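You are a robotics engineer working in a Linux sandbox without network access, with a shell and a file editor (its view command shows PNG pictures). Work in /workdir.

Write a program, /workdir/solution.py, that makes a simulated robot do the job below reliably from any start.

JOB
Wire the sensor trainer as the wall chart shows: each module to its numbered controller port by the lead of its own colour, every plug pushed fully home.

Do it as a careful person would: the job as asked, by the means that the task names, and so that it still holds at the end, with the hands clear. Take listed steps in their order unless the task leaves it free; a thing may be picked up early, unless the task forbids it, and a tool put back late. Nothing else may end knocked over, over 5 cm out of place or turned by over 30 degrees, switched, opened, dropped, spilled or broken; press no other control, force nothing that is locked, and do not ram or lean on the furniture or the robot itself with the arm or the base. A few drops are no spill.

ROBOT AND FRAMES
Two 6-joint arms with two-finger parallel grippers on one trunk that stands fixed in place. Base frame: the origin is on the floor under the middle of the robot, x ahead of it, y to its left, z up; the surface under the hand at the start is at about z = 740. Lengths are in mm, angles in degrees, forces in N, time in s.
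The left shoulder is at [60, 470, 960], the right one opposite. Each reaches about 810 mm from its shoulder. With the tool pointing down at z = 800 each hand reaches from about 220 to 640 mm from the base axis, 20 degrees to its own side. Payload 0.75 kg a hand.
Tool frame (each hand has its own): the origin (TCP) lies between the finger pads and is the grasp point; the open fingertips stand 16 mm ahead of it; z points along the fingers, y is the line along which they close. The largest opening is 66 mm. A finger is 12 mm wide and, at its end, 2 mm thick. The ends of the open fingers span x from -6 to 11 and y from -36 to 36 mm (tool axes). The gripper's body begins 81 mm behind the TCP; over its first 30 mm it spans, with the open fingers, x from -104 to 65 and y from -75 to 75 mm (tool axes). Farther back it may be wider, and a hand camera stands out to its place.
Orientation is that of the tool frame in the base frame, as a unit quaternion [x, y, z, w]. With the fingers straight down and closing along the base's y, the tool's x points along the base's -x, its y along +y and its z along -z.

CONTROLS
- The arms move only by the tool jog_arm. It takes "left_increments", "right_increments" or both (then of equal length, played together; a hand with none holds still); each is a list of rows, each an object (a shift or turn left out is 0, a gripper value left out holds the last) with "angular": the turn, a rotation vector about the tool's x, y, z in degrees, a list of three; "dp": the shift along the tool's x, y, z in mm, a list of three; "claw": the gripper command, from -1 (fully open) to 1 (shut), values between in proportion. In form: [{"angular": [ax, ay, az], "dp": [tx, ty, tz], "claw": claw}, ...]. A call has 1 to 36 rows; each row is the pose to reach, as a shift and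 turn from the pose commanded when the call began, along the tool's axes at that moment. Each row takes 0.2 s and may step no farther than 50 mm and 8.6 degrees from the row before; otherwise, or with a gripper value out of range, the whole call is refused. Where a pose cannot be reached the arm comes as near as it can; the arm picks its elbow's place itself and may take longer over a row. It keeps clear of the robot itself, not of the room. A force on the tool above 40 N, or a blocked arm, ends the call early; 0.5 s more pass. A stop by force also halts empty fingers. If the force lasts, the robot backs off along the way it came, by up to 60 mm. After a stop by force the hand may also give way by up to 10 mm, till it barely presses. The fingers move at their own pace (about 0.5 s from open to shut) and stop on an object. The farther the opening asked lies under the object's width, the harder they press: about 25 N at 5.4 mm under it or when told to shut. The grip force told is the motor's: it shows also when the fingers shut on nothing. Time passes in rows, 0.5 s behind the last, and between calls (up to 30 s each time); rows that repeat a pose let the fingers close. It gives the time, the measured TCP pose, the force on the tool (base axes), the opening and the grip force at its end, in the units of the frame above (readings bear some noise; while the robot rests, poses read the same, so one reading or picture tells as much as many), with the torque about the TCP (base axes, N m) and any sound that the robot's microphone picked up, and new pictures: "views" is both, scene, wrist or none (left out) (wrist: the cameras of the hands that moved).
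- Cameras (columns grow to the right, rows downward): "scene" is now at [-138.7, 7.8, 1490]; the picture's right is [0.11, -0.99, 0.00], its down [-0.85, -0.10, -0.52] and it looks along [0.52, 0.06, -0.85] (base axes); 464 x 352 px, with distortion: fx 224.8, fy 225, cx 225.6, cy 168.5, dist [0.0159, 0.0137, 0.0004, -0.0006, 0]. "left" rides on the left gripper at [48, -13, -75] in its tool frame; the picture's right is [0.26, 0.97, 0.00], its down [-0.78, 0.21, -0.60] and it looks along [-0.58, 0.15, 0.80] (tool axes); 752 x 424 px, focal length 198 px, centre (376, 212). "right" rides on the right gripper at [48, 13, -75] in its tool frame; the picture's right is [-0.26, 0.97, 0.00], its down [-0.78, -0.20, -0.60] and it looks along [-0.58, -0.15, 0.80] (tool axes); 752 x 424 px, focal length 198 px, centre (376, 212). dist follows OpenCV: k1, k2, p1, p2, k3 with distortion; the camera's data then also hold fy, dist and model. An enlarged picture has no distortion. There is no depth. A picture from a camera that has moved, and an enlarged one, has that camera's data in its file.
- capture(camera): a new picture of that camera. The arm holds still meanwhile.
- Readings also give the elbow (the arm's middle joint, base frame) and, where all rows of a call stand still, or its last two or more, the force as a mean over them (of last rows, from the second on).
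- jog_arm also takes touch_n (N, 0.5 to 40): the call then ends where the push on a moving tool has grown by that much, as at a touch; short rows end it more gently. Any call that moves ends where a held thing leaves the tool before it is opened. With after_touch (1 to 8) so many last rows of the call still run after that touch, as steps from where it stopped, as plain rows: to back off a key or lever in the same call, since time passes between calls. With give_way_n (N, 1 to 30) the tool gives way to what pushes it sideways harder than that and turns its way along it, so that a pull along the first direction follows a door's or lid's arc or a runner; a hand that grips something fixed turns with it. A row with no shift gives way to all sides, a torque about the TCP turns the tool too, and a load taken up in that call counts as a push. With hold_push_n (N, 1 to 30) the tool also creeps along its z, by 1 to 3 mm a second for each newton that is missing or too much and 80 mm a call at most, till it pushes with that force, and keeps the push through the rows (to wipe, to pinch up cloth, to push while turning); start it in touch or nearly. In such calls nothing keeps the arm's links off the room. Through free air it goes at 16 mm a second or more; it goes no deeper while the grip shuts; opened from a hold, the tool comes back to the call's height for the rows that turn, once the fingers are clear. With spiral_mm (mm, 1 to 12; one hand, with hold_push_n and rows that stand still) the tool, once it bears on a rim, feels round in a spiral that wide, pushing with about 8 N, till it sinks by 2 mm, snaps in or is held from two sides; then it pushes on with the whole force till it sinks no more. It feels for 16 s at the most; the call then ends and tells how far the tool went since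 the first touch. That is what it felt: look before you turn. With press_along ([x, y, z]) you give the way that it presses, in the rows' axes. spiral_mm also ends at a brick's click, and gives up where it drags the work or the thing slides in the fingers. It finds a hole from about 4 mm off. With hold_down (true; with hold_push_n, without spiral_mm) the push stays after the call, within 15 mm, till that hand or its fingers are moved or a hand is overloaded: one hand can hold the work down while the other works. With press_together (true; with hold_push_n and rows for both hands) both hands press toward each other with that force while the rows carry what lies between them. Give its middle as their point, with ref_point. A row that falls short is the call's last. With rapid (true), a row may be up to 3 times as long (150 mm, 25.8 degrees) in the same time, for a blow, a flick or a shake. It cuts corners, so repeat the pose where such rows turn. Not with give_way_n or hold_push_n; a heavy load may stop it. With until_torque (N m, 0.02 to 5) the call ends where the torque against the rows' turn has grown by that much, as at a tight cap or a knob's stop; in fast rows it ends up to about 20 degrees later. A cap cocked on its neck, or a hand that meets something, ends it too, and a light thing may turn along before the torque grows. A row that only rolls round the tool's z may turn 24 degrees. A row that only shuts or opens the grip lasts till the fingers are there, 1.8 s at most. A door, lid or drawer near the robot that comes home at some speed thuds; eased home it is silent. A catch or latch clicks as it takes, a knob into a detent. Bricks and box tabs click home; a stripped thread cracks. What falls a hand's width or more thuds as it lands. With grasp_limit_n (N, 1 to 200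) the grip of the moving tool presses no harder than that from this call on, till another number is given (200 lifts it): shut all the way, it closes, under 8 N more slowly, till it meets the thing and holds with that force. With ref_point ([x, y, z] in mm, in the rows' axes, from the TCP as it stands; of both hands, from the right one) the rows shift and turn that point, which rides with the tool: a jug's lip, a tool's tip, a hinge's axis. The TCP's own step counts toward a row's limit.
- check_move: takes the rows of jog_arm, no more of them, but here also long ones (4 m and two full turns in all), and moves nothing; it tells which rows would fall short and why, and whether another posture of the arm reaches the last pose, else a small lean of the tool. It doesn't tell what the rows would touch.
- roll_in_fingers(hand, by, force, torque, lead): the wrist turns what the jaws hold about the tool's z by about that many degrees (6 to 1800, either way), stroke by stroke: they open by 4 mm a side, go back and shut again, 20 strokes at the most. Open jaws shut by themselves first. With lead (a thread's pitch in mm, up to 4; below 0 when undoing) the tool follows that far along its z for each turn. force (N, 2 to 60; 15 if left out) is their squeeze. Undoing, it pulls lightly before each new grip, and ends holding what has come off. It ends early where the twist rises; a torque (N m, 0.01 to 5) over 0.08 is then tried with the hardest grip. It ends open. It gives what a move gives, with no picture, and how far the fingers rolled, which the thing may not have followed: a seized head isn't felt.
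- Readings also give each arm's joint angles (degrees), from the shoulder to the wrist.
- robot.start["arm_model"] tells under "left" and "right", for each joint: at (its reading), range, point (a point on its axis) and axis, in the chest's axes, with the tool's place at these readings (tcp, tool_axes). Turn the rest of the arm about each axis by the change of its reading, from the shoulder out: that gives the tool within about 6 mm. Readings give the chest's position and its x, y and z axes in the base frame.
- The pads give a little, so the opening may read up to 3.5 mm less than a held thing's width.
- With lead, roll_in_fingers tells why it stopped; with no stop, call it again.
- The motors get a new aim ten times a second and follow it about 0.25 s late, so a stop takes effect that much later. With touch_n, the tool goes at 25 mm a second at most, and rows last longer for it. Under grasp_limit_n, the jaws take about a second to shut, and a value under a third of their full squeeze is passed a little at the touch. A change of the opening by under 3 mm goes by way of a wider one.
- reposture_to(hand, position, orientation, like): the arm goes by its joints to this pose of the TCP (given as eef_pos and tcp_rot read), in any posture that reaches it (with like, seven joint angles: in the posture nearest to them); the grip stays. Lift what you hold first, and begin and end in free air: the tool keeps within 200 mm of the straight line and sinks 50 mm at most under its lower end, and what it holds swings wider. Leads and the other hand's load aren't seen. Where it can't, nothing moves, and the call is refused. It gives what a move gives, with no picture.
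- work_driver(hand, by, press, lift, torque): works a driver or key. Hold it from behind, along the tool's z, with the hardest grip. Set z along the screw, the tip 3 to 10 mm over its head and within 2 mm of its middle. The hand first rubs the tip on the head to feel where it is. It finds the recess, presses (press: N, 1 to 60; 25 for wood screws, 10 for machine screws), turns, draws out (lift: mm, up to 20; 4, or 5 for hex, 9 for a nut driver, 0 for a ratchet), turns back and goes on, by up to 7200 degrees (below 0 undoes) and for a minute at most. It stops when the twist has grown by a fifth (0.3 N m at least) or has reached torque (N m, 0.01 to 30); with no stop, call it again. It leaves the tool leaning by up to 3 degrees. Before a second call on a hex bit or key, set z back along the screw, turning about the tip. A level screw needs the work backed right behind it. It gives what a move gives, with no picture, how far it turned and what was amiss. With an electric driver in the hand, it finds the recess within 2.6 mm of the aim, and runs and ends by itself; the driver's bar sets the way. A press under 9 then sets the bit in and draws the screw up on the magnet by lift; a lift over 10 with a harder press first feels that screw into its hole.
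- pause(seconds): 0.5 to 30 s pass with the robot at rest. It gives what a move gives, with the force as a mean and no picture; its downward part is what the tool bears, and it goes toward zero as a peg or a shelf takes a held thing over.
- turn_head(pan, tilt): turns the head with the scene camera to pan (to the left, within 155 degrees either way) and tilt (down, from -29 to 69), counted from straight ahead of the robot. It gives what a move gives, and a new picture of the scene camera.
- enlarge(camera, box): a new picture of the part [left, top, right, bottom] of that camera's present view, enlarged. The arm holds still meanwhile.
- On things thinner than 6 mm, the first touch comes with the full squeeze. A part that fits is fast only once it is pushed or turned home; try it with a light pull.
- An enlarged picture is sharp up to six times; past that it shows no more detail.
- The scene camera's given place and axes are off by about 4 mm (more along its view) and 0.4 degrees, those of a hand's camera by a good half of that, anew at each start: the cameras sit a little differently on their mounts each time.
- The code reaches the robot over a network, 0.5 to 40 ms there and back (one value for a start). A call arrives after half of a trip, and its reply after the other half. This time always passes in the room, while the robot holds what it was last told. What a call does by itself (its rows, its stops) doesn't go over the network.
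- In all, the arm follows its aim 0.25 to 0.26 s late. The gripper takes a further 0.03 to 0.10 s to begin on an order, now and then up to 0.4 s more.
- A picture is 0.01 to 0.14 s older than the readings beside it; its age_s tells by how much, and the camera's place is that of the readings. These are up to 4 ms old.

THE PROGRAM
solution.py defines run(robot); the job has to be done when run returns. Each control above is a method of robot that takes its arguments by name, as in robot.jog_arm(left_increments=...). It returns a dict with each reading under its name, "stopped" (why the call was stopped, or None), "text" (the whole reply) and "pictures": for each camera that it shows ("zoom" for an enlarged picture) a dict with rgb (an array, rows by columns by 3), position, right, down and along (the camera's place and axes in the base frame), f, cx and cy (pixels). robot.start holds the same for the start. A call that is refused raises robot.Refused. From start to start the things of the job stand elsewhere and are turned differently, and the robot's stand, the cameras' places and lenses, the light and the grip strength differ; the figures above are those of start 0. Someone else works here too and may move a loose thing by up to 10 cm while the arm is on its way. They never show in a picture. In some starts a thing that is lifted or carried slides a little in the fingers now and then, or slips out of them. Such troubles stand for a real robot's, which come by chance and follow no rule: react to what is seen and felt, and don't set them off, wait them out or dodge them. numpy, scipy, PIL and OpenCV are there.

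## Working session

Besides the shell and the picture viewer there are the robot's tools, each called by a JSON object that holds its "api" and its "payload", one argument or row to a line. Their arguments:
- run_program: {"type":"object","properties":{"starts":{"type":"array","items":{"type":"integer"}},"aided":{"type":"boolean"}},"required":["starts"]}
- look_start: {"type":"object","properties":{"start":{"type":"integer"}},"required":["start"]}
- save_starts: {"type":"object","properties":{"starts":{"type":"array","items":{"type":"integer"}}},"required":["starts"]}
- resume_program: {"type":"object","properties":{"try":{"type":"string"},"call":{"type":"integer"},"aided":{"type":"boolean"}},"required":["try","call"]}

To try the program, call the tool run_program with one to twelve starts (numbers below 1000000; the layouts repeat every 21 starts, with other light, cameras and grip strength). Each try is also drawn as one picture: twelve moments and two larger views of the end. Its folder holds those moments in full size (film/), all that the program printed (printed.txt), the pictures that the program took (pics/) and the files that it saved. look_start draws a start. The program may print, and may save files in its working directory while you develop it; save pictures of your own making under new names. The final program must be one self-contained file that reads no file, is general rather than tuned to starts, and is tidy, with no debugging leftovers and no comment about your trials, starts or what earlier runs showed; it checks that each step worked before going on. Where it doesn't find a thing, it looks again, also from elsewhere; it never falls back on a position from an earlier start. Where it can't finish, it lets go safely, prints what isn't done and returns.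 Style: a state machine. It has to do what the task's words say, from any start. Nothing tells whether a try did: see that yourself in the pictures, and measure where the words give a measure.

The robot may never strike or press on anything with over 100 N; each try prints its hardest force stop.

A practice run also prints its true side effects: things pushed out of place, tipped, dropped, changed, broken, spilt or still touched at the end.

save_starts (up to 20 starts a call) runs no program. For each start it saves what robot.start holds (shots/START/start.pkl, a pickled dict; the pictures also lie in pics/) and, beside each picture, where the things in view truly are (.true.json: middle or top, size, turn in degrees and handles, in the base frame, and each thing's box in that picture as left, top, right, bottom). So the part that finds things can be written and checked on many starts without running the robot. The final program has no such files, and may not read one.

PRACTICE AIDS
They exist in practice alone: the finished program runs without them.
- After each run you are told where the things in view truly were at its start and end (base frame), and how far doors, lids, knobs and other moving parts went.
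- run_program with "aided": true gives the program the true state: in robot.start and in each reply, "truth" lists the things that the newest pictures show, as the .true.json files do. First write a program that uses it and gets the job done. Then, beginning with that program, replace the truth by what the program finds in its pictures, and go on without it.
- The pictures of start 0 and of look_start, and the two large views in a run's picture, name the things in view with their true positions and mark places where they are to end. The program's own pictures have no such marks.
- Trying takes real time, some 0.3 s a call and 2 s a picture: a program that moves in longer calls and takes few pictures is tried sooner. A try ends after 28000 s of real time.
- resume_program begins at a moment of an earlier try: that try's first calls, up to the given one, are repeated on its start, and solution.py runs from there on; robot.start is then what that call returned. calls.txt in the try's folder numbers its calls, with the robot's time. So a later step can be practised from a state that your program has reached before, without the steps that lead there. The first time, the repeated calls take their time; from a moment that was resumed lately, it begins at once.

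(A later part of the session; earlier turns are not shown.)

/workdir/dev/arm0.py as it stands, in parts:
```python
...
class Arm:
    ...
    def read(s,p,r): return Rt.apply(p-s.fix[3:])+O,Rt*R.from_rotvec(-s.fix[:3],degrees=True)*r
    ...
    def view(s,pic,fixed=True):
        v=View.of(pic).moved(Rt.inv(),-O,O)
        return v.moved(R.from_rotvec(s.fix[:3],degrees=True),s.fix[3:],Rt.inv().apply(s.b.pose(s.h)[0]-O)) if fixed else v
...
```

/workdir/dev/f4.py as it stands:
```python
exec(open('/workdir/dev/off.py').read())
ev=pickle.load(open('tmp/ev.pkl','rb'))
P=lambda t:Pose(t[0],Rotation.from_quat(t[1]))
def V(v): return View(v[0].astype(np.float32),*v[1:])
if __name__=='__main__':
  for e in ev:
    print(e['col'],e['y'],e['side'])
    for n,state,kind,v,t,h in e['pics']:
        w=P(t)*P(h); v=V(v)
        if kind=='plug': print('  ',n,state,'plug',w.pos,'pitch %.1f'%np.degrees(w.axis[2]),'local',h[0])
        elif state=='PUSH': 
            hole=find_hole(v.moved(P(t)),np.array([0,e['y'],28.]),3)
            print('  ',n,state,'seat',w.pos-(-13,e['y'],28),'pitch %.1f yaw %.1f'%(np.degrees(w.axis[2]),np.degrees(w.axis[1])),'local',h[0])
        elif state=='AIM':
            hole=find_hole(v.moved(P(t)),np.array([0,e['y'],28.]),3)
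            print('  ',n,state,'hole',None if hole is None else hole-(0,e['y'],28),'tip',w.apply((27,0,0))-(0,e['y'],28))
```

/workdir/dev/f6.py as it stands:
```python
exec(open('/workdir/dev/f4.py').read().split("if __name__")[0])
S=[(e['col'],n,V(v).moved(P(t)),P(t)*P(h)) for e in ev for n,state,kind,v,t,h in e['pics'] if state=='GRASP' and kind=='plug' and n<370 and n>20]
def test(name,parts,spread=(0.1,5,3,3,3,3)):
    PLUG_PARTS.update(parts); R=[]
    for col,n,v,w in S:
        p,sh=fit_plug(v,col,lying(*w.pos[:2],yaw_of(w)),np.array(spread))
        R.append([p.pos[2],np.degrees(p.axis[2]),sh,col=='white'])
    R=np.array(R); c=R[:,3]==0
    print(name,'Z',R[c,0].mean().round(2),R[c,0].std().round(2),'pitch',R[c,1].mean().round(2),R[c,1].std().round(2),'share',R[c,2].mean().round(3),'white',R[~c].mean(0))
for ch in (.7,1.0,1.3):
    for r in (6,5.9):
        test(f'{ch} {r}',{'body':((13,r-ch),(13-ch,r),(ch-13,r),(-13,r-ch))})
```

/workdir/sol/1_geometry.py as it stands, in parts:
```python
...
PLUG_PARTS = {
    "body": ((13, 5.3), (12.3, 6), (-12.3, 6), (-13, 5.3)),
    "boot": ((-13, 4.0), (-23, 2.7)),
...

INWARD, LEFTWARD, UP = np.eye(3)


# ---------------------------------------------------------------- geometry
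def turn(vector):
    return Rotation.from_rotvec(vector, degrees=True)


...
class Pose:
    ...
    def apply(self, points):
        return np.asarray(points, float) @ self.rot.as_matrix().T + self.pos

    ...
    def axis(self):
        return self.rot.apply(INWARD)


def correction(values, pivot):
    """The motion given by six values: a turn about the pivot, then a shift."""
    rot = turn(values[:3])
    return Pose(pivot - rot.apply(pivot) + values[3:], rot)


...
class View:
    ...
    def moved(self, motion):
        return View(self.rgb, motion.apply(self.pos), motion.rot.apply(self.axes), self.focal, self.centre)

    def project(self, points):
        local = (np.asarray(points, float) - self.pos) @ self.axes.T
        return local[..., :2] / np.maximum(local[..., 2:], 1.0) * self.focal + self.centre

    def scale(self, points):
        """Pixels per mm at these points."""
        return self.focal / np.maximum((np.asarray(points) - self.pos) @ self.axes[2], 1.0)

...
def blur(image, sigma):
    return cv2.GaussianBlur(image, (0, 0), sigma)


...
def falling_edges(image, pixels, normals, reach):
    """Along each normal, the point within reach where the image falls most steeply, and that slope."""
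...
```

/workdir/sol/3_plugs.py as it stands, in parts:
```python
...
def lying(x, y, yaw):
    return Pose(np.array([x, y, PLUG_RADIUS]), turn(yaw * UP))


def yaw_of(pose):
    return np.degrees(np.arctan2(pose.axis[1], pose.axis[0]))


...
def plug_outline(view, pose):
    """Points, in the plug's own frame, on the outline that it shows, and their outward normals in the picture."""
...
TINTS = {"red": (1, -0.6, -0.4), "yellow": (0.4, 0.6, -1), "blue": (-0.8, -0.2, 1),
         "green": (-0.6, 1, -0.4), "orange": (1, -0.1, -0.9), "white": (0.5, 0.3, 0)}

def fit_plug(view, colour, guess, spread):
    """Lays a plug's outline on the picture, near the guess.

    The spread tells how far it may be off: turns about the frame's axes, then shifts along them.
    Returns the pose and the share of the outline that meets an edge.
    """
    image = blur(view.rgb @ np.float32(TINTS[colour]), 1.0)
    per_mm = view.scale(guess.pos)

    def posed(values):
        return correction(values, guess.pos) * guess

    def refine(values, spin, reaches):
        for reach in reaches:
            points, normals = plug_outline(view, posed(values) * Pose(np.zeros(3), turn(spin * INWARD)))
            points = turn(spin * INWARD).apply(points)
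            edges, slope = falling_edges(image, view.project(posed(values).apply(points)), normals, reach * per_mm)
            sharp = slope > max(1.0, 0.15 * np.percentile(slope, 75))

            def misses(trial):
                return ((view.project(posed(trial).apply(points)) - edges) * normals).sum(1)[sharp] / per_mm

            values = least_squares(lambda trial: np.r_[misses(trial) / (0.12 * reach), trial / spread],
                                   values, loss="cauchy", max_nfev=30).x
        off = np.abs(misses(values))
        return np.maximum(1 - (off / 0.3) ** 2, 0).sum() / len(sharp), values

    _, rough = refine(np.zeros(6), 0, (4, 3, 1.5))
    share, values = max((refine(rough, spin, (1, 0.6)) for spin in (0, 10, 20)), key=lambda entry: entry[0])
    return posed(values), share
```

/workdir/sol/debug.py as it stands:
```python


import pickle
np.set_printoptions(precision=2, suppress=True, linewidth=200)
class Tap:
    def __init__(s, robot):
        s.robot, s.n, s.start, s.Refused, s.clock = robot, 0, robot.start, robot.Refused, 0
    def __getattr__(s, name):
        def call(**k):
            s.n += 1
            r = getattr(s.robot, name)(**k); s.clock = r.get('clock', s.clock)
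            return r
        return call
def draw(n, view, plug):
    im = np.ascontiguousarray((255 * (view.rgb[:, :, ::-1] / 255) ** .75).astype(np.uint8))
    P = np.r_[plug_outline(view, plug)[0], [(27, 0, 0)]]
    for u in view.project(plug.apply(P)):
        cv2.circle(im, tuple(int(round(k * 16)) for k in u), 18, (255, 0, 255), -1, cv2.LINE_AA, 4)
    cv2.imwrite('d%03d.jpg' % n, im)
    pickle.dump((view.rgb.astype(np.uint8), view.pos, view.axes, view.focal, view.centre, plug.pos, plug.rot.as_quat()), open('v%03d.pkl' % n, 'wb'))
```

View /workdir/tmp/m.png

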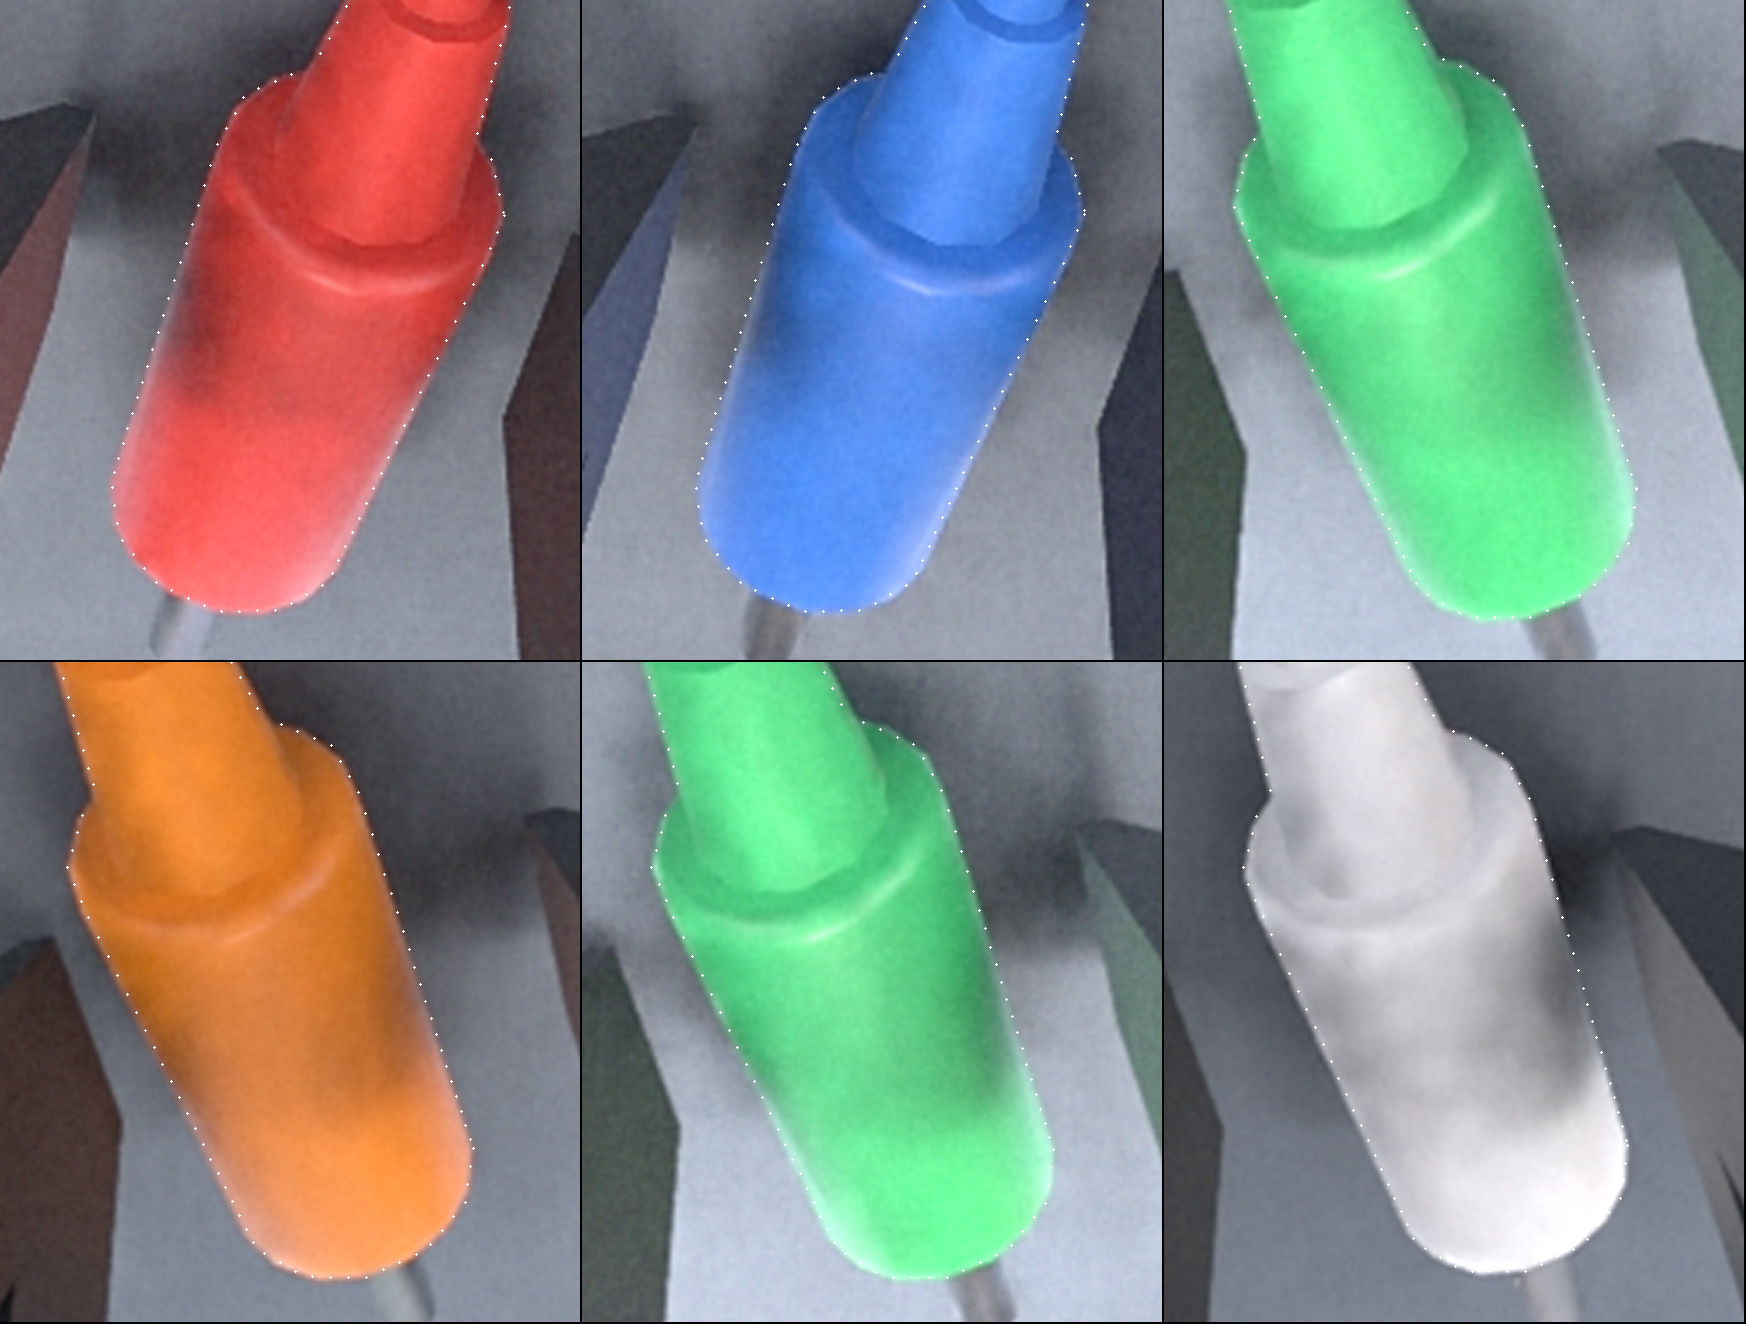

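```bash
cd /workdir && python3 - <<'EOF'
import re
s=open('sol/1_geometry.py').read()
s=s.replace('''"body": ((13, 5.3), (12.3, 6), (-12.3, 6), (-13, 5.3)),''','''"body": ((13, 5.55), (12.55, 6), (-12.55, 6), (-13, 5.55)),''')
s=s.replace('''def correction(values, pivot):
    """The motion given by six values: a turn about the pivot, then a shift."""
    rot = turn(values[:3])
    return Pose(pivot - rot.apply(pivot) + values[3:], rot)
''','''def correction(values, pivot=ORIGIN):
    """The motion given by six values: a turn about the pivot, then a shift."""
    rot = turn(values[:3])
    return Pose(pivot - rot.as_matrix() @ pivot + values[3:], rot)
''')
s=s.replace('''INWARD, LEFTWARD, UP = np.eye(3)
''','''INWARD, LEFTWARD, UP = np.eye(3)
ORIGIN = np.zeros(3)
''')
open('sol/1_geometry.py','w').write(s)
s=open('sol/3_plugs.py').read()
i=s.index('def fit_plug')
s=s[:i]+'''def fit_plug(view, colour, guess, spread):
    """Lays a plug's outline on the picture, near the guess.

    The spread tells how far it may be off: in pitch and yaw, then along, sideways and upward.
    Returns the pose and the share of the outline that meets an edge.
    """
    image = blur(view.rgb @ np.float32(TINTS[colour]), 1.0)
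    per_mm = view.scale(guess.pos)
    grain = max(0.3, 0.5 / per_mm)

    def posed(values):
        return guess * correction(np.r_[0, values[1:]]) * correction(np.r_[values[0], np.zeros(5)])

    def refine(values, reaches):
        for reach in reaches:
            points, normals = plug_outline(view, posed(values))
            edges, slope = falling_edges(image, view.project(posed(values).apply(points)), normals,
                                         max(reach * per_mm, 2))
            sharp = slope > max(1.0, 0.15 * np.percentile(slope, 75))
            spin = values[0]

            def misses(trial):
                return ((view.project(posed(trial).apply(points)) - edges) * normals).sum(1)[sharp] / per_mm

            values = least_squares(
                lambda trial: np.r_[misses(trial) / max(0.12 * reach, grain / 4), (trial[0] - spin) / 2, trial[1:] / spread],
                values, loss="cauchy", max_nfev=30).x
        return np.maximum(1 - (misses(values) / grain) ** 2, 0).sum() / len(sharp), values

    _, rough = refine(np.zeros(6), (4, 3, 1.5))
    share, values = max((refine(np.r_[spin, rough[1:]], (1, 0.6)) for spin in (0, 10, 20)), key=lambda entry: entry[0])
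    return posed(np.r_[0, values[1:]]), share


'''
open('sol/3_plugs.py','w').write(s)
EOF
cat > dev/f9.py <<'EOF'
exec(open('/workdir/dev/f6.py').read().split("def test")[0])
for state in('GRASP','APPROACH'):
  S=[(e['col'],n,V(v).moved(P(t)),P(t)*P(h)) for e in ev for n,st,kind,v,t,h in e['pics'] if st==state and kind=='plug' and 20<n<370]
  for spread in ((5,3,3,3,3),(1.5,5,4,4,1)):
    R=[];t0=time.time()
    for col,n,v,w in S:
        p,sh=fit_plug(v,col,lying(*(w.pos[:2]+(2,-1.5)),yaw_of(w)+2),np.array(spread))
        R.append([p.pos[2],np.degrees(p.axis[2]),sh,col=='white'])
    R=np.array(R); c=R[:,3]==0
    print(state,spread,'Z',R[c,0].mean().round(2),R[c,0].std().round(2),'pitch',R[c,1].mean().round(2),R[c,1].std().round(2),'share',R[c,2].mean().round(3),'white',R[~c].mean(0),(time.time()-t0)/len(S))
for e in ev[:16]:
    prev=None
    for n,st,kind,v,t,h in e['pics']:
        if kind=='plug': prev=P(h); prev.pos[1]=0
        else:
            p,sh=fit_plug(V(v),e['col'],prev,np.array((8,1,3,1,3))); prev=p
            tip=p.apply((27,0,0)); ray=tip-V(v).pos; ray/=np.linalg.norm(ray); up=np.cross(ray,(0,1,0))
            print(e['col'],n,st,'%.2f'%sh,p.pos,'tilt %.1f'%np.degrees(np.arctan2(p.axis[2],-p.axis[0])),'tip',tip,V(v).axes@(tip-V(v).pos)/(V(v).axes@(tip-V(v).pos))[2]*0, np.round([np.degrees(np.arctan2(ray[0],ray[2]))*2.13,np.degrees(ray[1])*2.13],2))
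EOF
python3 dev/f9.py
```

```text
GRASP (5, 3, 3, 3, 3) Z 5.81 0.3 pitch 0.36 0.46 share 0.825 white [ 6.61 -0.82  0.87  1.  ] 0.06290234838213239
GRASP (1.5, 5, 4, 4, 1) Z 5.75 0.27 pitch 0.43 0.52 share 0.833 white [ 6.46 -0.48  0.86  1.  ] 0.06127604416438511
APPROACH (5, 3, 3, 3, 3) Z 5.5 0.75 pitch 0.42 1.19 share 0.875 white [ 7.07 -0.51  0.89  1.  ] 0.0622784069606236
APPROACH (1.5, 5, 4, 4, 1) Z 5.43 0.37 pitch 0.37 0.45 share 0.881 white [ 6.96 -0.98  0.91  1.  ] 0.06180943761553083
red 42 GRASP 0.68 [ 1.45  0.29 12.23] tilt 24.9 tip [-23.03   0.33  23.61] [-0.  0.  0.] [-77.7  12.8]
red 46 AIM 0.68 [ 1.46  0.39 12.06] tilt 25.0 tip [-23.01   0.85  23.47] [-0.  0.  0.] [-77.76  13.31]
red 49 AIM 0.64 [ 1.56  0.33 11.88] tilt 25.4 tip [-22.83   0.74  23.45] [-0.  0.  0.] [-77.63  13.22]
red 51 ENTER 0.68 [ 0.51  0.79 13.64] tilt 17.8 tip [-25.18   1.56  21.89] [-0.  0.  0.] [-80.36  13.98]
red 55 AIM 0.65 [ 0.32  0.79 13.9 ] tilt 16.2 tip [-25.6    1.16  21.44] [-0.  0.  0.] [-80.95  13.61]
red 60 AIM 0.61 [ 1.26  0.46 12.02] tilt 19.2 tip [-24.23   1.    20.88] [-0.  0.  0.] [-80.23  13.6 ]
red 66 PUSH 0.59 [ 1.59  0.39 13.08] tilt 26.8 tip [-22.52   0.3   25.25] [-0. -0.  0.] [-76.37  12.67]
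red 70 AIM 0.73 [ 1.66  0.38 12.7 ] tilt 27.2 tip [-22.34   0.45  25.06] [-0. -0.  0.] [-76.34  12.84]
red 72 AIM 0.73 [ 2.18  0.3  12.14] tilt 27.4 tip [-21.79   0.41  24.57] [-0. -0.  0.] [-76.19  12.87]
red 76 PUSH 0.77 [ 1.51  0.47 13.37] tilt 26.1 tip [-22.74   0.48  25.24] [-0. -0.  0.] [-76.54  12.84]
blue 89 GRASP 0.69 [ 1.1   0.49 12.79] tilt 23.2 tip [-23.73   0.62  23.42] [-0.  0.  0.] [-78.35  13.05]
blue 92 AIM 0.70 [ 0.88  0.57 13.33] tilt 22.7 tip [-24.03   0.65  23.75] [-0.  0.  0.] [-78.39  13.04]
blue 96 AIM 0.70 [ 0.8   0.64 13.4 ] tilt 22.5 tip [-24.15   0.79  23.74] [-0.  0.  0.] [-78.49  13.16]
blue 100 PUSH 0.68 [ 1.59  0.39 11.84] tilt 24.5 tip [-22.99   0.79  23.02] [-0.  0.  0.] [-78.   13.3]
green 113 GRASP 0.68 [ 1.91 -0.81 14.88] tilt 20.9 tip [-23.3   -0.8   24.53] [0. 0. 0.] [-77.51 -13.34]
orange 128 GRASP 0.63 [ 3.15 -0.66 12.95] tilt 22.7 tip [-21.76  -0.67  23.37] [ 0. -0.  0.] [-76.94 -13.43]
orange 131 AIM 0.59 [ 2.97 -0.79 13.13] tilt 22.4 tip [-21.98  -0.84  23.44] [0. 0. 0.] [-77.08 -13.57]
orange 136 AIM 0.59 [ 3.1  -0.76 12.9 ] tilt 22.7 tip [-21.81  -0.96  23.33] [0. 0. 0.] [-77.   -13.72]
orange 138 ENTER 0.56 [ 2.99 -0.8  13.06] tilt 22.5 tip [-21.95  -1.11  23.38] [0. 0. 0.] [-77.09 -13.85]
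orange 142 AIM 0.60 [ 3.02 -0.77 13.11] tilt 22.1 tip [-21.99  -0.96  23.28] [0. 0. 0.] [-77.19 -13.71]
orange 145 AIM 0.55 [ 3.09 -0.82 13.07] tilt 22.1 tip [-21.92  -0.98  23.25] [0. 0. 0.] [-77.14 -13.74]
orange 149 PUSH 0.61 [ 3.26 -0.71 12.72] tilt 22.5 tip [-21.68  -0.82  23.06] [0. 0. 0.] [-77.06 -13.61]
green 162 GRASP 0.70 [ 4.16 -0.71 12.96] tilt 23.2 tip [-20.66  -0.84  23.59] [ 0. -0.  0.] [-75.87 -13.65]
green 165 AIM 0.64 [ 4.08 -0.69 13.25] tilt 22.9 tip [-20.79  -0.76  23.78] [ 0. -0.  0.] [-75.86 -13.54]
green 170 AIM 0.60 [ 4.15 -0.72 13.44] tilt 21.6 tip [-20.96  -0.66  23.38] [ 0. -0.  0.] [-76.25 -13.47]
green 174 PUSH 0.57 [ 4.3  -0.67 12.73] tilt 22.0 tip [-20.73  -0.89  22.85] [ 0. -0.  0.] [-76.38 -13.77]
white 187 GRASP 0.63 [ 2.91 -0.64 12.3 ] tilt 23.4 tip [-21.88  -0.67  23.01] [0. 0. 0.] [-77.26 -13.45]
white 190 AIM 0.73 [ 2.78 -0.68 12.61] tilt 22.5 tip [-22.17  -0.61  22.93] [0. 0. 0.] [-77.56 -13.37]
white 192 AIM 0.73 [ 2.84 -0.67 12.46] tilt 23.0 tip [-22.01  -0.73  23.01] [0. 0. 0.] [-77.37 -13.5 ]
white 196 PUSH 0.73 [ 2.88 -0.67 12.5 ] tilt 22.7 tip [-22.03  -0.86  22.9 ] [0. 0. 0.] [-77.46 -13.64]
white 213 GRASP 0.59 [ 3.16 -0.43 12.18] tilt 26.0 tip [-21.1   -0.85  24.04] [ 0. -0.  0.] [-75.97 -13.59]
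white 216 AIM 0.61 [ 3.02 -0.6  12.64] tilt 25.0 tip [-21.45  -0.93  24.05] [ 0. -0.  0.] [-76.25 -13.64]
white 218 AIM 0.62 [ 3.2  -0.43 12.15] tilt 26.0 tip [-21.06  -0.9   23.99] [ 0. -0.  0.] [-75.97 -13.65]
white 220 ENTER 0.65 [ 3.79 -0.64 12.21] tilt 9.0 tip [-22.87  -1.27  16.44] [0. 0. 0.] [-82.36 -14.63]
white 224 AIM 0.60 [ 4.31 -0.44 11.2 ] tilt 10.1 tip [-22.26  -1.09  15.96] [0. 0. 0.] [-82.17 -14.54]
orange 239 GRASP 0.64 [ 2.67 -0.73 13.67] tilt 23.6 tip [-22.08  -1.    24.46] [ 0. -0.  0.] [-76.53 -13.64]
orange 242 AIM 0.63 [ 3.   -0.62 13.  ] tilt 24.7 tip [-21.53  -0.96  24.27] [ 0. -0.  0.] [-76.19 -13.65]
orange 243 AIM 0.58 [ 2.8  -0.7  13.43] tilt 23.9 tip [-21.88  -1.02  24.38] [ 0. -0.  0.] [-76.42 -13.68]
orange 244 AIM 0.59 [ 2.81 -0.67 13.4 ] tilt 24.1 tip [-21.85  -1.    24.4 ] [ 0. -0.  0.] [-76.38 -13.66]
orange 246 AIM 0.59 [ 2.91 -0.63 13.28] tilt 23.8 tip [-21.78  -0.88  24.19] [ 0. -0.  0.] [-76.45 -13.56]
orange 248 ENTER 0.59 [ 3.56 -0.68 12.58] tilt 14.8 tip [-22.55  -1.07  19.46] [0. 0. 0.] [-80.08 -14.14]
orange 252 AIM 0.63 [ 3.44 -0.73 13.02] tilt 12.3 tip [-22.93  -0.95  18.79] [0. 0. 0.] [-80.84 -14.06]
white 267 GRASP 0.66 [ 1.53 -0.43 12.24] tilt 26.7 tip [-22.59  -1.16  24.36] [0. 0. 0.] [-77.02 -13.77]
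white 270 AIM 0.68 [ 0.97 -0.62 13.51] tilt 25.1 tip [-23.48  -1.15  24.95] [0. 0. 0.] [-77.41 -13.65]
white 274 AIM 0.66 [ 0.82 -0.69 13.6 ] tilt 22.9 tip [-24.05  -1.08  24.09] [0. 0. 0.] [-78.4  -13.62]
white 276 ENTER 0.68 [ 2.03 -0.5  10.47] tilt 8.5 tip [-24.67  -1.11  14.44] [0. 0. 0.] [-85.25 -14.52]
white 280 AIM 0.67 [ 1.52 -0.69 11.38] tilt 7.3 tip [-25.26  -1.07  14.8 ] [0. 0. 0.] [-85.5  -14.39]
orange 295 GRASP 0.66 [ 0.49 -0.53 13.83] tilt 25.3 tip [-23.91  -0.82  25.38] [0. 0. 0.] [-77.49 -13.25]
orange 298 AIM 0.58 [ 0.12 -0.66 14.53] tilt 24.7 tip [-24.42  -0.97  25.79] [0. 0. 0.] [-77.66 -13.33]
orange 299 AIM 0.57 [ 0.49 -0.5  13.81] tilt 25.4 tip [-23.9   -0.85  25.38] [0. 0. 0.] [-77.48 -13.28]
orange 300 AIM 0.60 [ 0.5  -0.5  13.76] tilt 25.5 tip [-23.88  -0.87  25.37] [0. 0. 0.] [-77.48 -13.3 ]
orange 302 AIM 0.58 [ 0.48 -0.52 13.81] tilt 25.3 tip [-23.93  -0.88  25.35] [0. 0. 0.] [-77.53 -13.31]
orange 304 ENTER 0.62 [ 0.4  -0.85 14.04] tilt 11.1 tip [-26.09  -1.24  19.21] [0. 0. 0.] [-83.18 -14.08]
orange 308 AIM 0.61 [ 0.52 -0.87 13.84] tilt 10.3 tip [-26.05  -1.32  18.64] [0. 0. 0.] [-83.52 -14.22]
green 323 GRASP 0.68 [ 2.92 -0.76 13.51] tilt 23.5 tip [-21.84  -1.14  24.27] [ 0. -0.  0.] [-76.45 -13.81]
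yellow 338 GRASP 0.67 [ 1.57  0.72 13.25] tilt 23.3 tip [-23.22   0.94  23.94] [-0.  0.  0.] [-77.66  13.34]
yellow 342 AIM 0.70 [ 2.04  0.6  12.29] tilt 24.6 tip [-22.51   0.96  23.52] [-0.  0.  0.] [-77.34  13.44]
yellow 344 AIM 0.68 [ 1.42  0.78 13.57] tilt 22.8 tip [-23.48   0.92  24.02] [-0.  0.  0.] [-77.81  13.3 ]
yellow 348 PUSH 0.70 [ 1.47  0.79 13.52] tilt 22.5 tip [-23.48   0.92  23.83] [-0.  0.  0.] [-77.92  13.32]
red 361 GRASP 0.78 [ 1.94  0.63 13.8 ] tilt 22.1 tip [-23.06   0.41  23.97] [-0.  0.  0.] [-77.51  12.85]
red 365 AIM 0.76 [ 1.99  0.64 13.94] tilt 21.6 tip [-23.12   0.47  23.88] [-0.  0.  0.] [-77.61  12.91]
red 368 AIM 0.73 [ 2.16  0.6  13.46] tilt 22.5 tip [-22.78   0.59  23.79] [-0.  0.  0.] [-77.4   13.05]
red 372 PUSH 0.72 [ 2.44  0.46 12.8 ] tilt 23.2 tip [-22.37   0.53  23.43] [-0.  0.  0.] [-77.29  13.05]
```

```bash
cd /workdir; cat build.sh; wc -l sol/*; cat sol/1_geometry.py sol/2_survey.py
```

```text
#!/bin/bash
cd /workdir
if [ "$1" = final ]; then cat sol/[1-9]*.py | grep -v '# DBG$' > solution.py
else cat sol/[1-9]*.py sol/debug.py > solution.py; fi
python3 -c "import ast;ast.parse(open('/workdir/solution.py').read())"; wc -l solution.py
  186 sol/1_geometry.py
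  103 sol/2_survey.py
  107 sol/3_plugs.py
  105 sol/4_wall.py
  209 sol/5_arm.py
  372 sol/6_machine.py
   20 sol/debug.py
 1102 total
"""Wires the sensor trainer as its wall chart shows.

The head camera finds the trainer, reads the chart and finds the loose plugs. For each plug a hand
then finds its own place from the lettering of the socket wall, picks the plug up, measures how it
lies in the fingers, leads the pin into the socket and pushes till it snaps.

Lengths are in mm, angles in degrees, forces in N. Unless said otherwise, places are in the trainer's
frame: its origin is on the mat in the middle of the socket wall, X runs into the sockets, Y to the
left and Z up.
"""
import itertools
from dataclasses import dataclass
from enum import Enum

import cv2
import numpy as np
from scipy import ndimage
from scipy.optimize import least_squares, linear_sum_assignment
from scipy.spatial.transform import Rotation

# The trainer.
MAT_HEIGHT = 752.0
MODULE_Y = (320, 245, 170, -170, -245, -320)
PORT_Y = (90, 54, 18, -18, -54, -90)
SOCKET_Z, TOP_Z, WALL_X = 28.0, 56.0, 75.0
HUES = {"red": 0, "orange": 24, "yellow": 48, "green": 138, "blue": 218}
COLOURS = (*HUES, "white")

# A plug, as (place along its axis from the middle of its body, radius).
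PLUG_PARTS = {
    "body": ((13, 5.55), (12.55, 6), (-12.55, 6), (-13, 5.55)),
    "boot": ((-13, 4.0), (-23, 2.7)),
    "cable": ((-23, 2.2), (-34, 2.6)),
}
PLUG_RADIUS, PLUG_TIP, PIN_LENGTH = 6.0, 27.0, 14.0

INWARD, LEFTWARD, UP = np.eye(3)
ORIGIN = np.zeros(3)


# ---------------------------------------------------------------- geometry

def turn(vector):
    return Rotation.from_rotvec(vector, degrees=True)


def turn_between(start, end):
    return (end * start.inv()).as_rotvec(degrees=True)


def grid(x, y, z):
    """All points with these coordinates; of the three, one is a number and two are ranges."""
    return np.stack(np.meshgrid(x, y, z, indexing="ij"), -1).squeeze().astype(float)


@dataclass
class Pose:
    pos: np.ndarray
    rot: Rotation

    def __mul__(self, other):
        return Pose(self.apply(other.pos), self.rot * other.rot)

    def apply(self, points):
        return np.asarray(points, float) @ self.rot.as_matrix().T + self.pos

    def inv(self):
        return Pose(-self.rot.inv().apply(self.pos), self.rot.inv())

    def shifted(self, shift):
        return Pose(self.pos + shift, self.rot)

    @property
    def axis(self):
        return self.rot.apply(INWARD)


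def correction(values, pivot=ORIGIN):
    """The motion given by six values: a turn about the pivot, then a shift."""
    rot = turn(values[:3])
    return Pose(pivot - rot.as_matrix() @ pivot + values[3:], rot)


@dataclass
class View:
    """A picture without distortion, with its camera's place and axes."""
    rgb: np.ndarray
    pos: np.ndarray
    axes: np.ndarray
    focal: float
    centre: np.ndarray

    @classmethod
    def of(cls, picture):
        axes = Rotation.from_matrix([picture["right"], picture["down"], picture["along"]]).as_matrix()
        return cls(np.asarray(picture["rgb"], np.float32), np.array(picture["position"], float), axes,
                   picture["f"], np.array([picture["cx"], picture["cy"]]) - 0.5)

    def moved(self, motion):
        return View(self.rgb, motion.apply(self.pos), motion.rot.apply(self.axes), self.focal, self.centre)

    def project(self, points):
        local = (np.asarray(points, float) - self.pos) @ self.axes.T
        return local[..., :2] / np.maximum(local[..., 2:], 1.0) * self.focal + self.centre

    def scale(self, points):
        """Pixels per mm at these points."""
        return self.focal / np.maximum((np.asarray(points) - self.pos) @ self.axes[2], 1.0)

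    def on_wall(self, pixels):
        """Where the rays of these pixels meet the socket wall."""
        rays = (pixels - self.centre) / self.focal @ self.axes[:2] + self.axes[2]
        return self.pos - rays * (self.pos[0] / rays[..., :1])

    def sample(self, points):
        return pick(self.rgb, self.project(points))

    def box(self, points):
        """The box around these points, to ask for an enlargement."""
        pixels = self.project(np.reshape(points, (-1, 3)))
        size = np.array(self.rgb.shape[1::-1])
        low = np.clip(pixels.min(0), 0, size - 24)
        return [int(v) for v in np.r_[low, np.clip(pixels.max(0) + 1, low + 24, size)]]


# ---------------------------------------------------------------- picture helpers

def pick(image, pixels):
    """The image's values at a two-dimensional array of pixels."""
    pixels = pixels.astype(np.float32)
    return cv2.remap(image, pixels[..., 0], pixels[..., 1], cv2.INTER_LINEAR, borderMode=cv2.BORDER_REPLICATE)


def blur(image, sigma):
    return cv2.GaussianBlur(image, (0, 0), sigma)


def ramp(values, low, high):
    return np.clip((values - low) / (high - low), 0, 1)


def vertex(before, middle, after):
    """The offset of a parabola's top from the middle one of three samples."""
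    return 0.5 * (before - after) / np.minimum(before - 2 * middle + after, -1e-6)


def peaks(score, spacing, least, count):
    """Row and column, to a fraction, of the best local maxima."""
    top = (score == ndimage.maximum_filter(score, spacing)) & (score > least)
    found = sorted(np.argwhere(top[1:-1, 1:-1]) + 1, key=lambda at: -score[tuple(at)])[:count]
    return [np.array([r + vertex(*score[r - 1:r + 2, c]), c + vertex(*score[r, c - 1:c + 2])]) for r, c in found]


def falling_edges(image, pixels, normals, reach):
    """Along each normal, the point within reach where the image falls most steeply, and that slope."""
    steps = np.linspace(-reach, reach, int(4 * reach) | 1)
    step = steps[1] - steps[0]
    slope = -np.gradient(pick(image, pixels[:, None] + normals[:, None] * steps[:, None]), axis=1) / step
    best = np.argmax(slope * (1 - 0.5 * (steps / reach) ** 2), 1).clip(1, len(steps) - 2)
    before, middle, after = (slope[np.arange(len(best)), best + k] for k in (-1, 0, 1))
    offset = steps[best] + step * vertex(before, middle, after).clip(-1, 1)
    return pixels + normals * offset[:, None], middle * (middle >= np.maximum(before, after))


def colour_maps(rgb):
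    """For each colour, how surely each pixel has it. White is what is grey and brighter than its surround."""
    hue, saturation, value = cv2.split(cv2.cvtColor(rgb + np.float32(1), cv2.COLOR_RGB2HSV))
    apart = np.array([np.abs((hue - h + 180) % 360 - 180) for h in HUES.values()])
    vivid = ramp(saturation, 0.3, 0.45) * ramp(value, 20, 40) * (apart.min(0) < 35)
    surround = cv2.medianBlur(value.clip(1, 255).astype(np.uint8), 41)
    pale = ramp(value / surround, 1.15, 1.35) * ramp(saturation, 0.33, 0.22)
    amounts = {name: vivid * (apart.argmin(0) == k) * saturation * value for k, name in enumerate(HUES)}
    amounts["white"] = pale * (value - surround)
    return {name: ramp(amount / (ndimage.maximum_filter(amount, 9) + 5), 0.35, 0.55).astype(np.float32)
            for name, amount in amounts.items()}


def name_colours(patches):
    """Gives six patches the six colours, one each; the patch without any is the white one."""
    shares = [[maps[name].mean() for name in HUES] + [0.03] for maps in map(colour_maps, patches)]
    rows, columns = linear_sum_assignment(shares, maximize=True)
    if np.array(shares)[rows, columns].min() < 0.03:
        return None
    return [COLOURS[k] for k in columns]


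# ---------------------------------------------------------------- the trainer and its chart

def find_trainer(view):
    """The trainer's frame in the base frame, to a few mm, from the row of coloured module tops."""
    xs, ys = np.arange(280, 800, 2.5), np.arange(-700, 800, 2.5)
    rgb = view.sample(grid(xs, ys, MAT_HEIGHT + TOP_Z))
    chroma = blur(np.ptp(rgb, axis=2) / (rgb.max(2) + 20), 1)
    window = grid(np.arange(-90, 111, 2.5), np.arange(-380, 381, 2.5), 0)
    best = (0.5, None)
    for yaw in np.arange(-15, 15.1, 1):
        rot = turn(yaw * UP)
        x, y, _ = np.moveaxis(window @ rot.as_matrix(), -1, 0)
        tops = (np.abs(x - 23) < 36) & (np.abs(y[..., None] - MODULE_Y).min(-1) < 30)
        score = cv2.matchTemplate(chroma, blur(tops.astype(np.float32), 1), cv2.TM_CCOEFF_NORMED)
        for at in peaks(score, 9, best[0], 1):
            place = np.r_[(xs[0], ys[0]) + 2.5 * at - window[0, 0, :2], MAT_HEIGHT]
            best = (score.max(), Pose(place, rot))
    return best[1]


def find_hole(view, near, reach):
    """The middle of an empty socket within reach of a point of the socket wall, or None."""
    per_mm = 5
    span = np.arange(-reach - 5, reach + 5.1, 1 / per_mm)
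    points = near + grid(0, span, span)
    bright = blur(view.sample(points).max(2), 0.4 * per_mm)
    angles = np.radians(np.arange(0, 360, 30))
    ring = np.sort([ndimage.shift(bright, 4.2 * per_mm * np.array([np.cos(a), np.sin(a)]), order=1)
                    for a in angles], axis=0)
    core = blur(bright, 0.7 * per_mm)
    for row, column in np.round(peaks((ring[2] - core) / (ring[-3] + 10), 4 * per_mm, 0.2, 1)).astype(int):
        inside = np.linalg.norm(points - points[row, column], axis=2) < 3.2
        weight = np.clip(0.7 * ring[2, row, column] + 0.3 * core[row, column] - bright, 0, None) * inside
        return np.tensordot(weight, points, 2) / weight.sum()
    return None


def fit_to_holes(views):
    """The motion that lays the sockets in these views of the head camera on their known places, or None."""
    sockets = grid(0, MODULE_Y + PORT_Y, SOCKET_Z)
    seen = []
    for socket in sockets:
        view = view_of(views, socket)
        hole = find_hole(view, socket, 10)
        if hole is not None:
            seen.append((view, view.project(hole), socket))
    if len(seen) < 8:
        return None

    def misfit(values):
        motion = correction(values, np.zeros(3))
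        errors = [(view.moved(motion).on_wall(pixel) - socket)[1:] for view, pixel, socket in seen]
        return np.r_[np.ravel(errors) / 0.15, values / (0.4, 0.4, 3, 15, 15, 6)]

    fit = least_squares(misfit, np.zeros(6), loss="soft_l1")
    print('holes', len(seen), fit.x, np.abs(fit.fun[:-6]).max() * .15)  # DBG
    return correction(fit.x, np.zeros(3)) if np.median(np.abs(fit.fun)) < 3 else None


def view_of(views, point):
    """The view that has this point nearest to its middle."""
    return min(views, key=lambda view: np.abs(view.project(point)[0] - view.rgb.shape[1] / 2))


def glyph(bright):
    """The largest bright shape of a patch, scaled to a fixed size."""
    labels, _ = ndimage.label(bright > (np.median(bright) + bright.max()) / 2)
    shape = labels == np.argmax(np.bincount(labels.ravel())[1:]) + 1
    cut = cv2.resize(bright[ndimage.find_objects(shape.astype(int))[0]], (20, 28), interpolation=cv2.INTER_AREA)
    return blur(cut, 1).ravel()


def read_chart(chart_view, views):
    """For each colour the Y of its port: the chart's numbers are matched with those on the controller."""
    rgb = chart_view.sample(grid(WALL_X, np.arange(350, -350, -0.5), np.arange(420, 60, -0.5))).swapaxes(0, 1)
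    bright = np.ascontiguousarray(rgb.max(2))
    dark = ndimage.grey_opening(bright, (1, 50)) < 0.5 * np.median(bright)
    labels, _ = ndimage.label(ndimage.binary_opening(dark, np.ones((42, 60))))
    fields = [(rows, columns) for rows, columns in ndimage.find_objects(labels)
              if rows.stop - rows.start < 80 and 80 < columns.stop - columns.start < 135]
    if len(fields) != len(PORT_Y):
        return None
    colours = name_colours([np.ascontiguousarray(rgb[rows, :columns.start]) for rows, columns in fields])
    asked = [glyph(bright[field][3:-3, 15:-15]) for field in fields]
    printed = []
    for y in PORT_Y:
        patch = grid(np.arange(34, 1.5, -0.5), np.arange(y + 16, y - 16, -0.5), TOP_Z)
        printed.append(glyph(view_of(views, patch[0, 0]).sample(patch).max(2)))
    likeness = np.corrcoef(asked, printed)[:len(fields), len(fields):]
    rows, ports = linear_sum_assignment(likeness, maximize=True)
    print('chart', colours, ports + 1, likeness[rows, ports], np.sort(likeness, 1)[:, -2])  # DBG
    if colours is None or likeness[rows, ports].min() < 0.6:
        return None
    return {colour: PORT_Y[port] for colour, port in zip(colours, ports)}


def read_modules(views):
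    """For each colour the Y of its module."""
    tops = [grid(np.arange(3, 55), np.arange(y - 26, y + 26), TOP_Z) for y in MODULE_Y]
    colours = name_colours([view_of(views, top[0, 26]).sample(top) for top in tops])
    return colours and dict(zip(colours, MODULE_Y))
```

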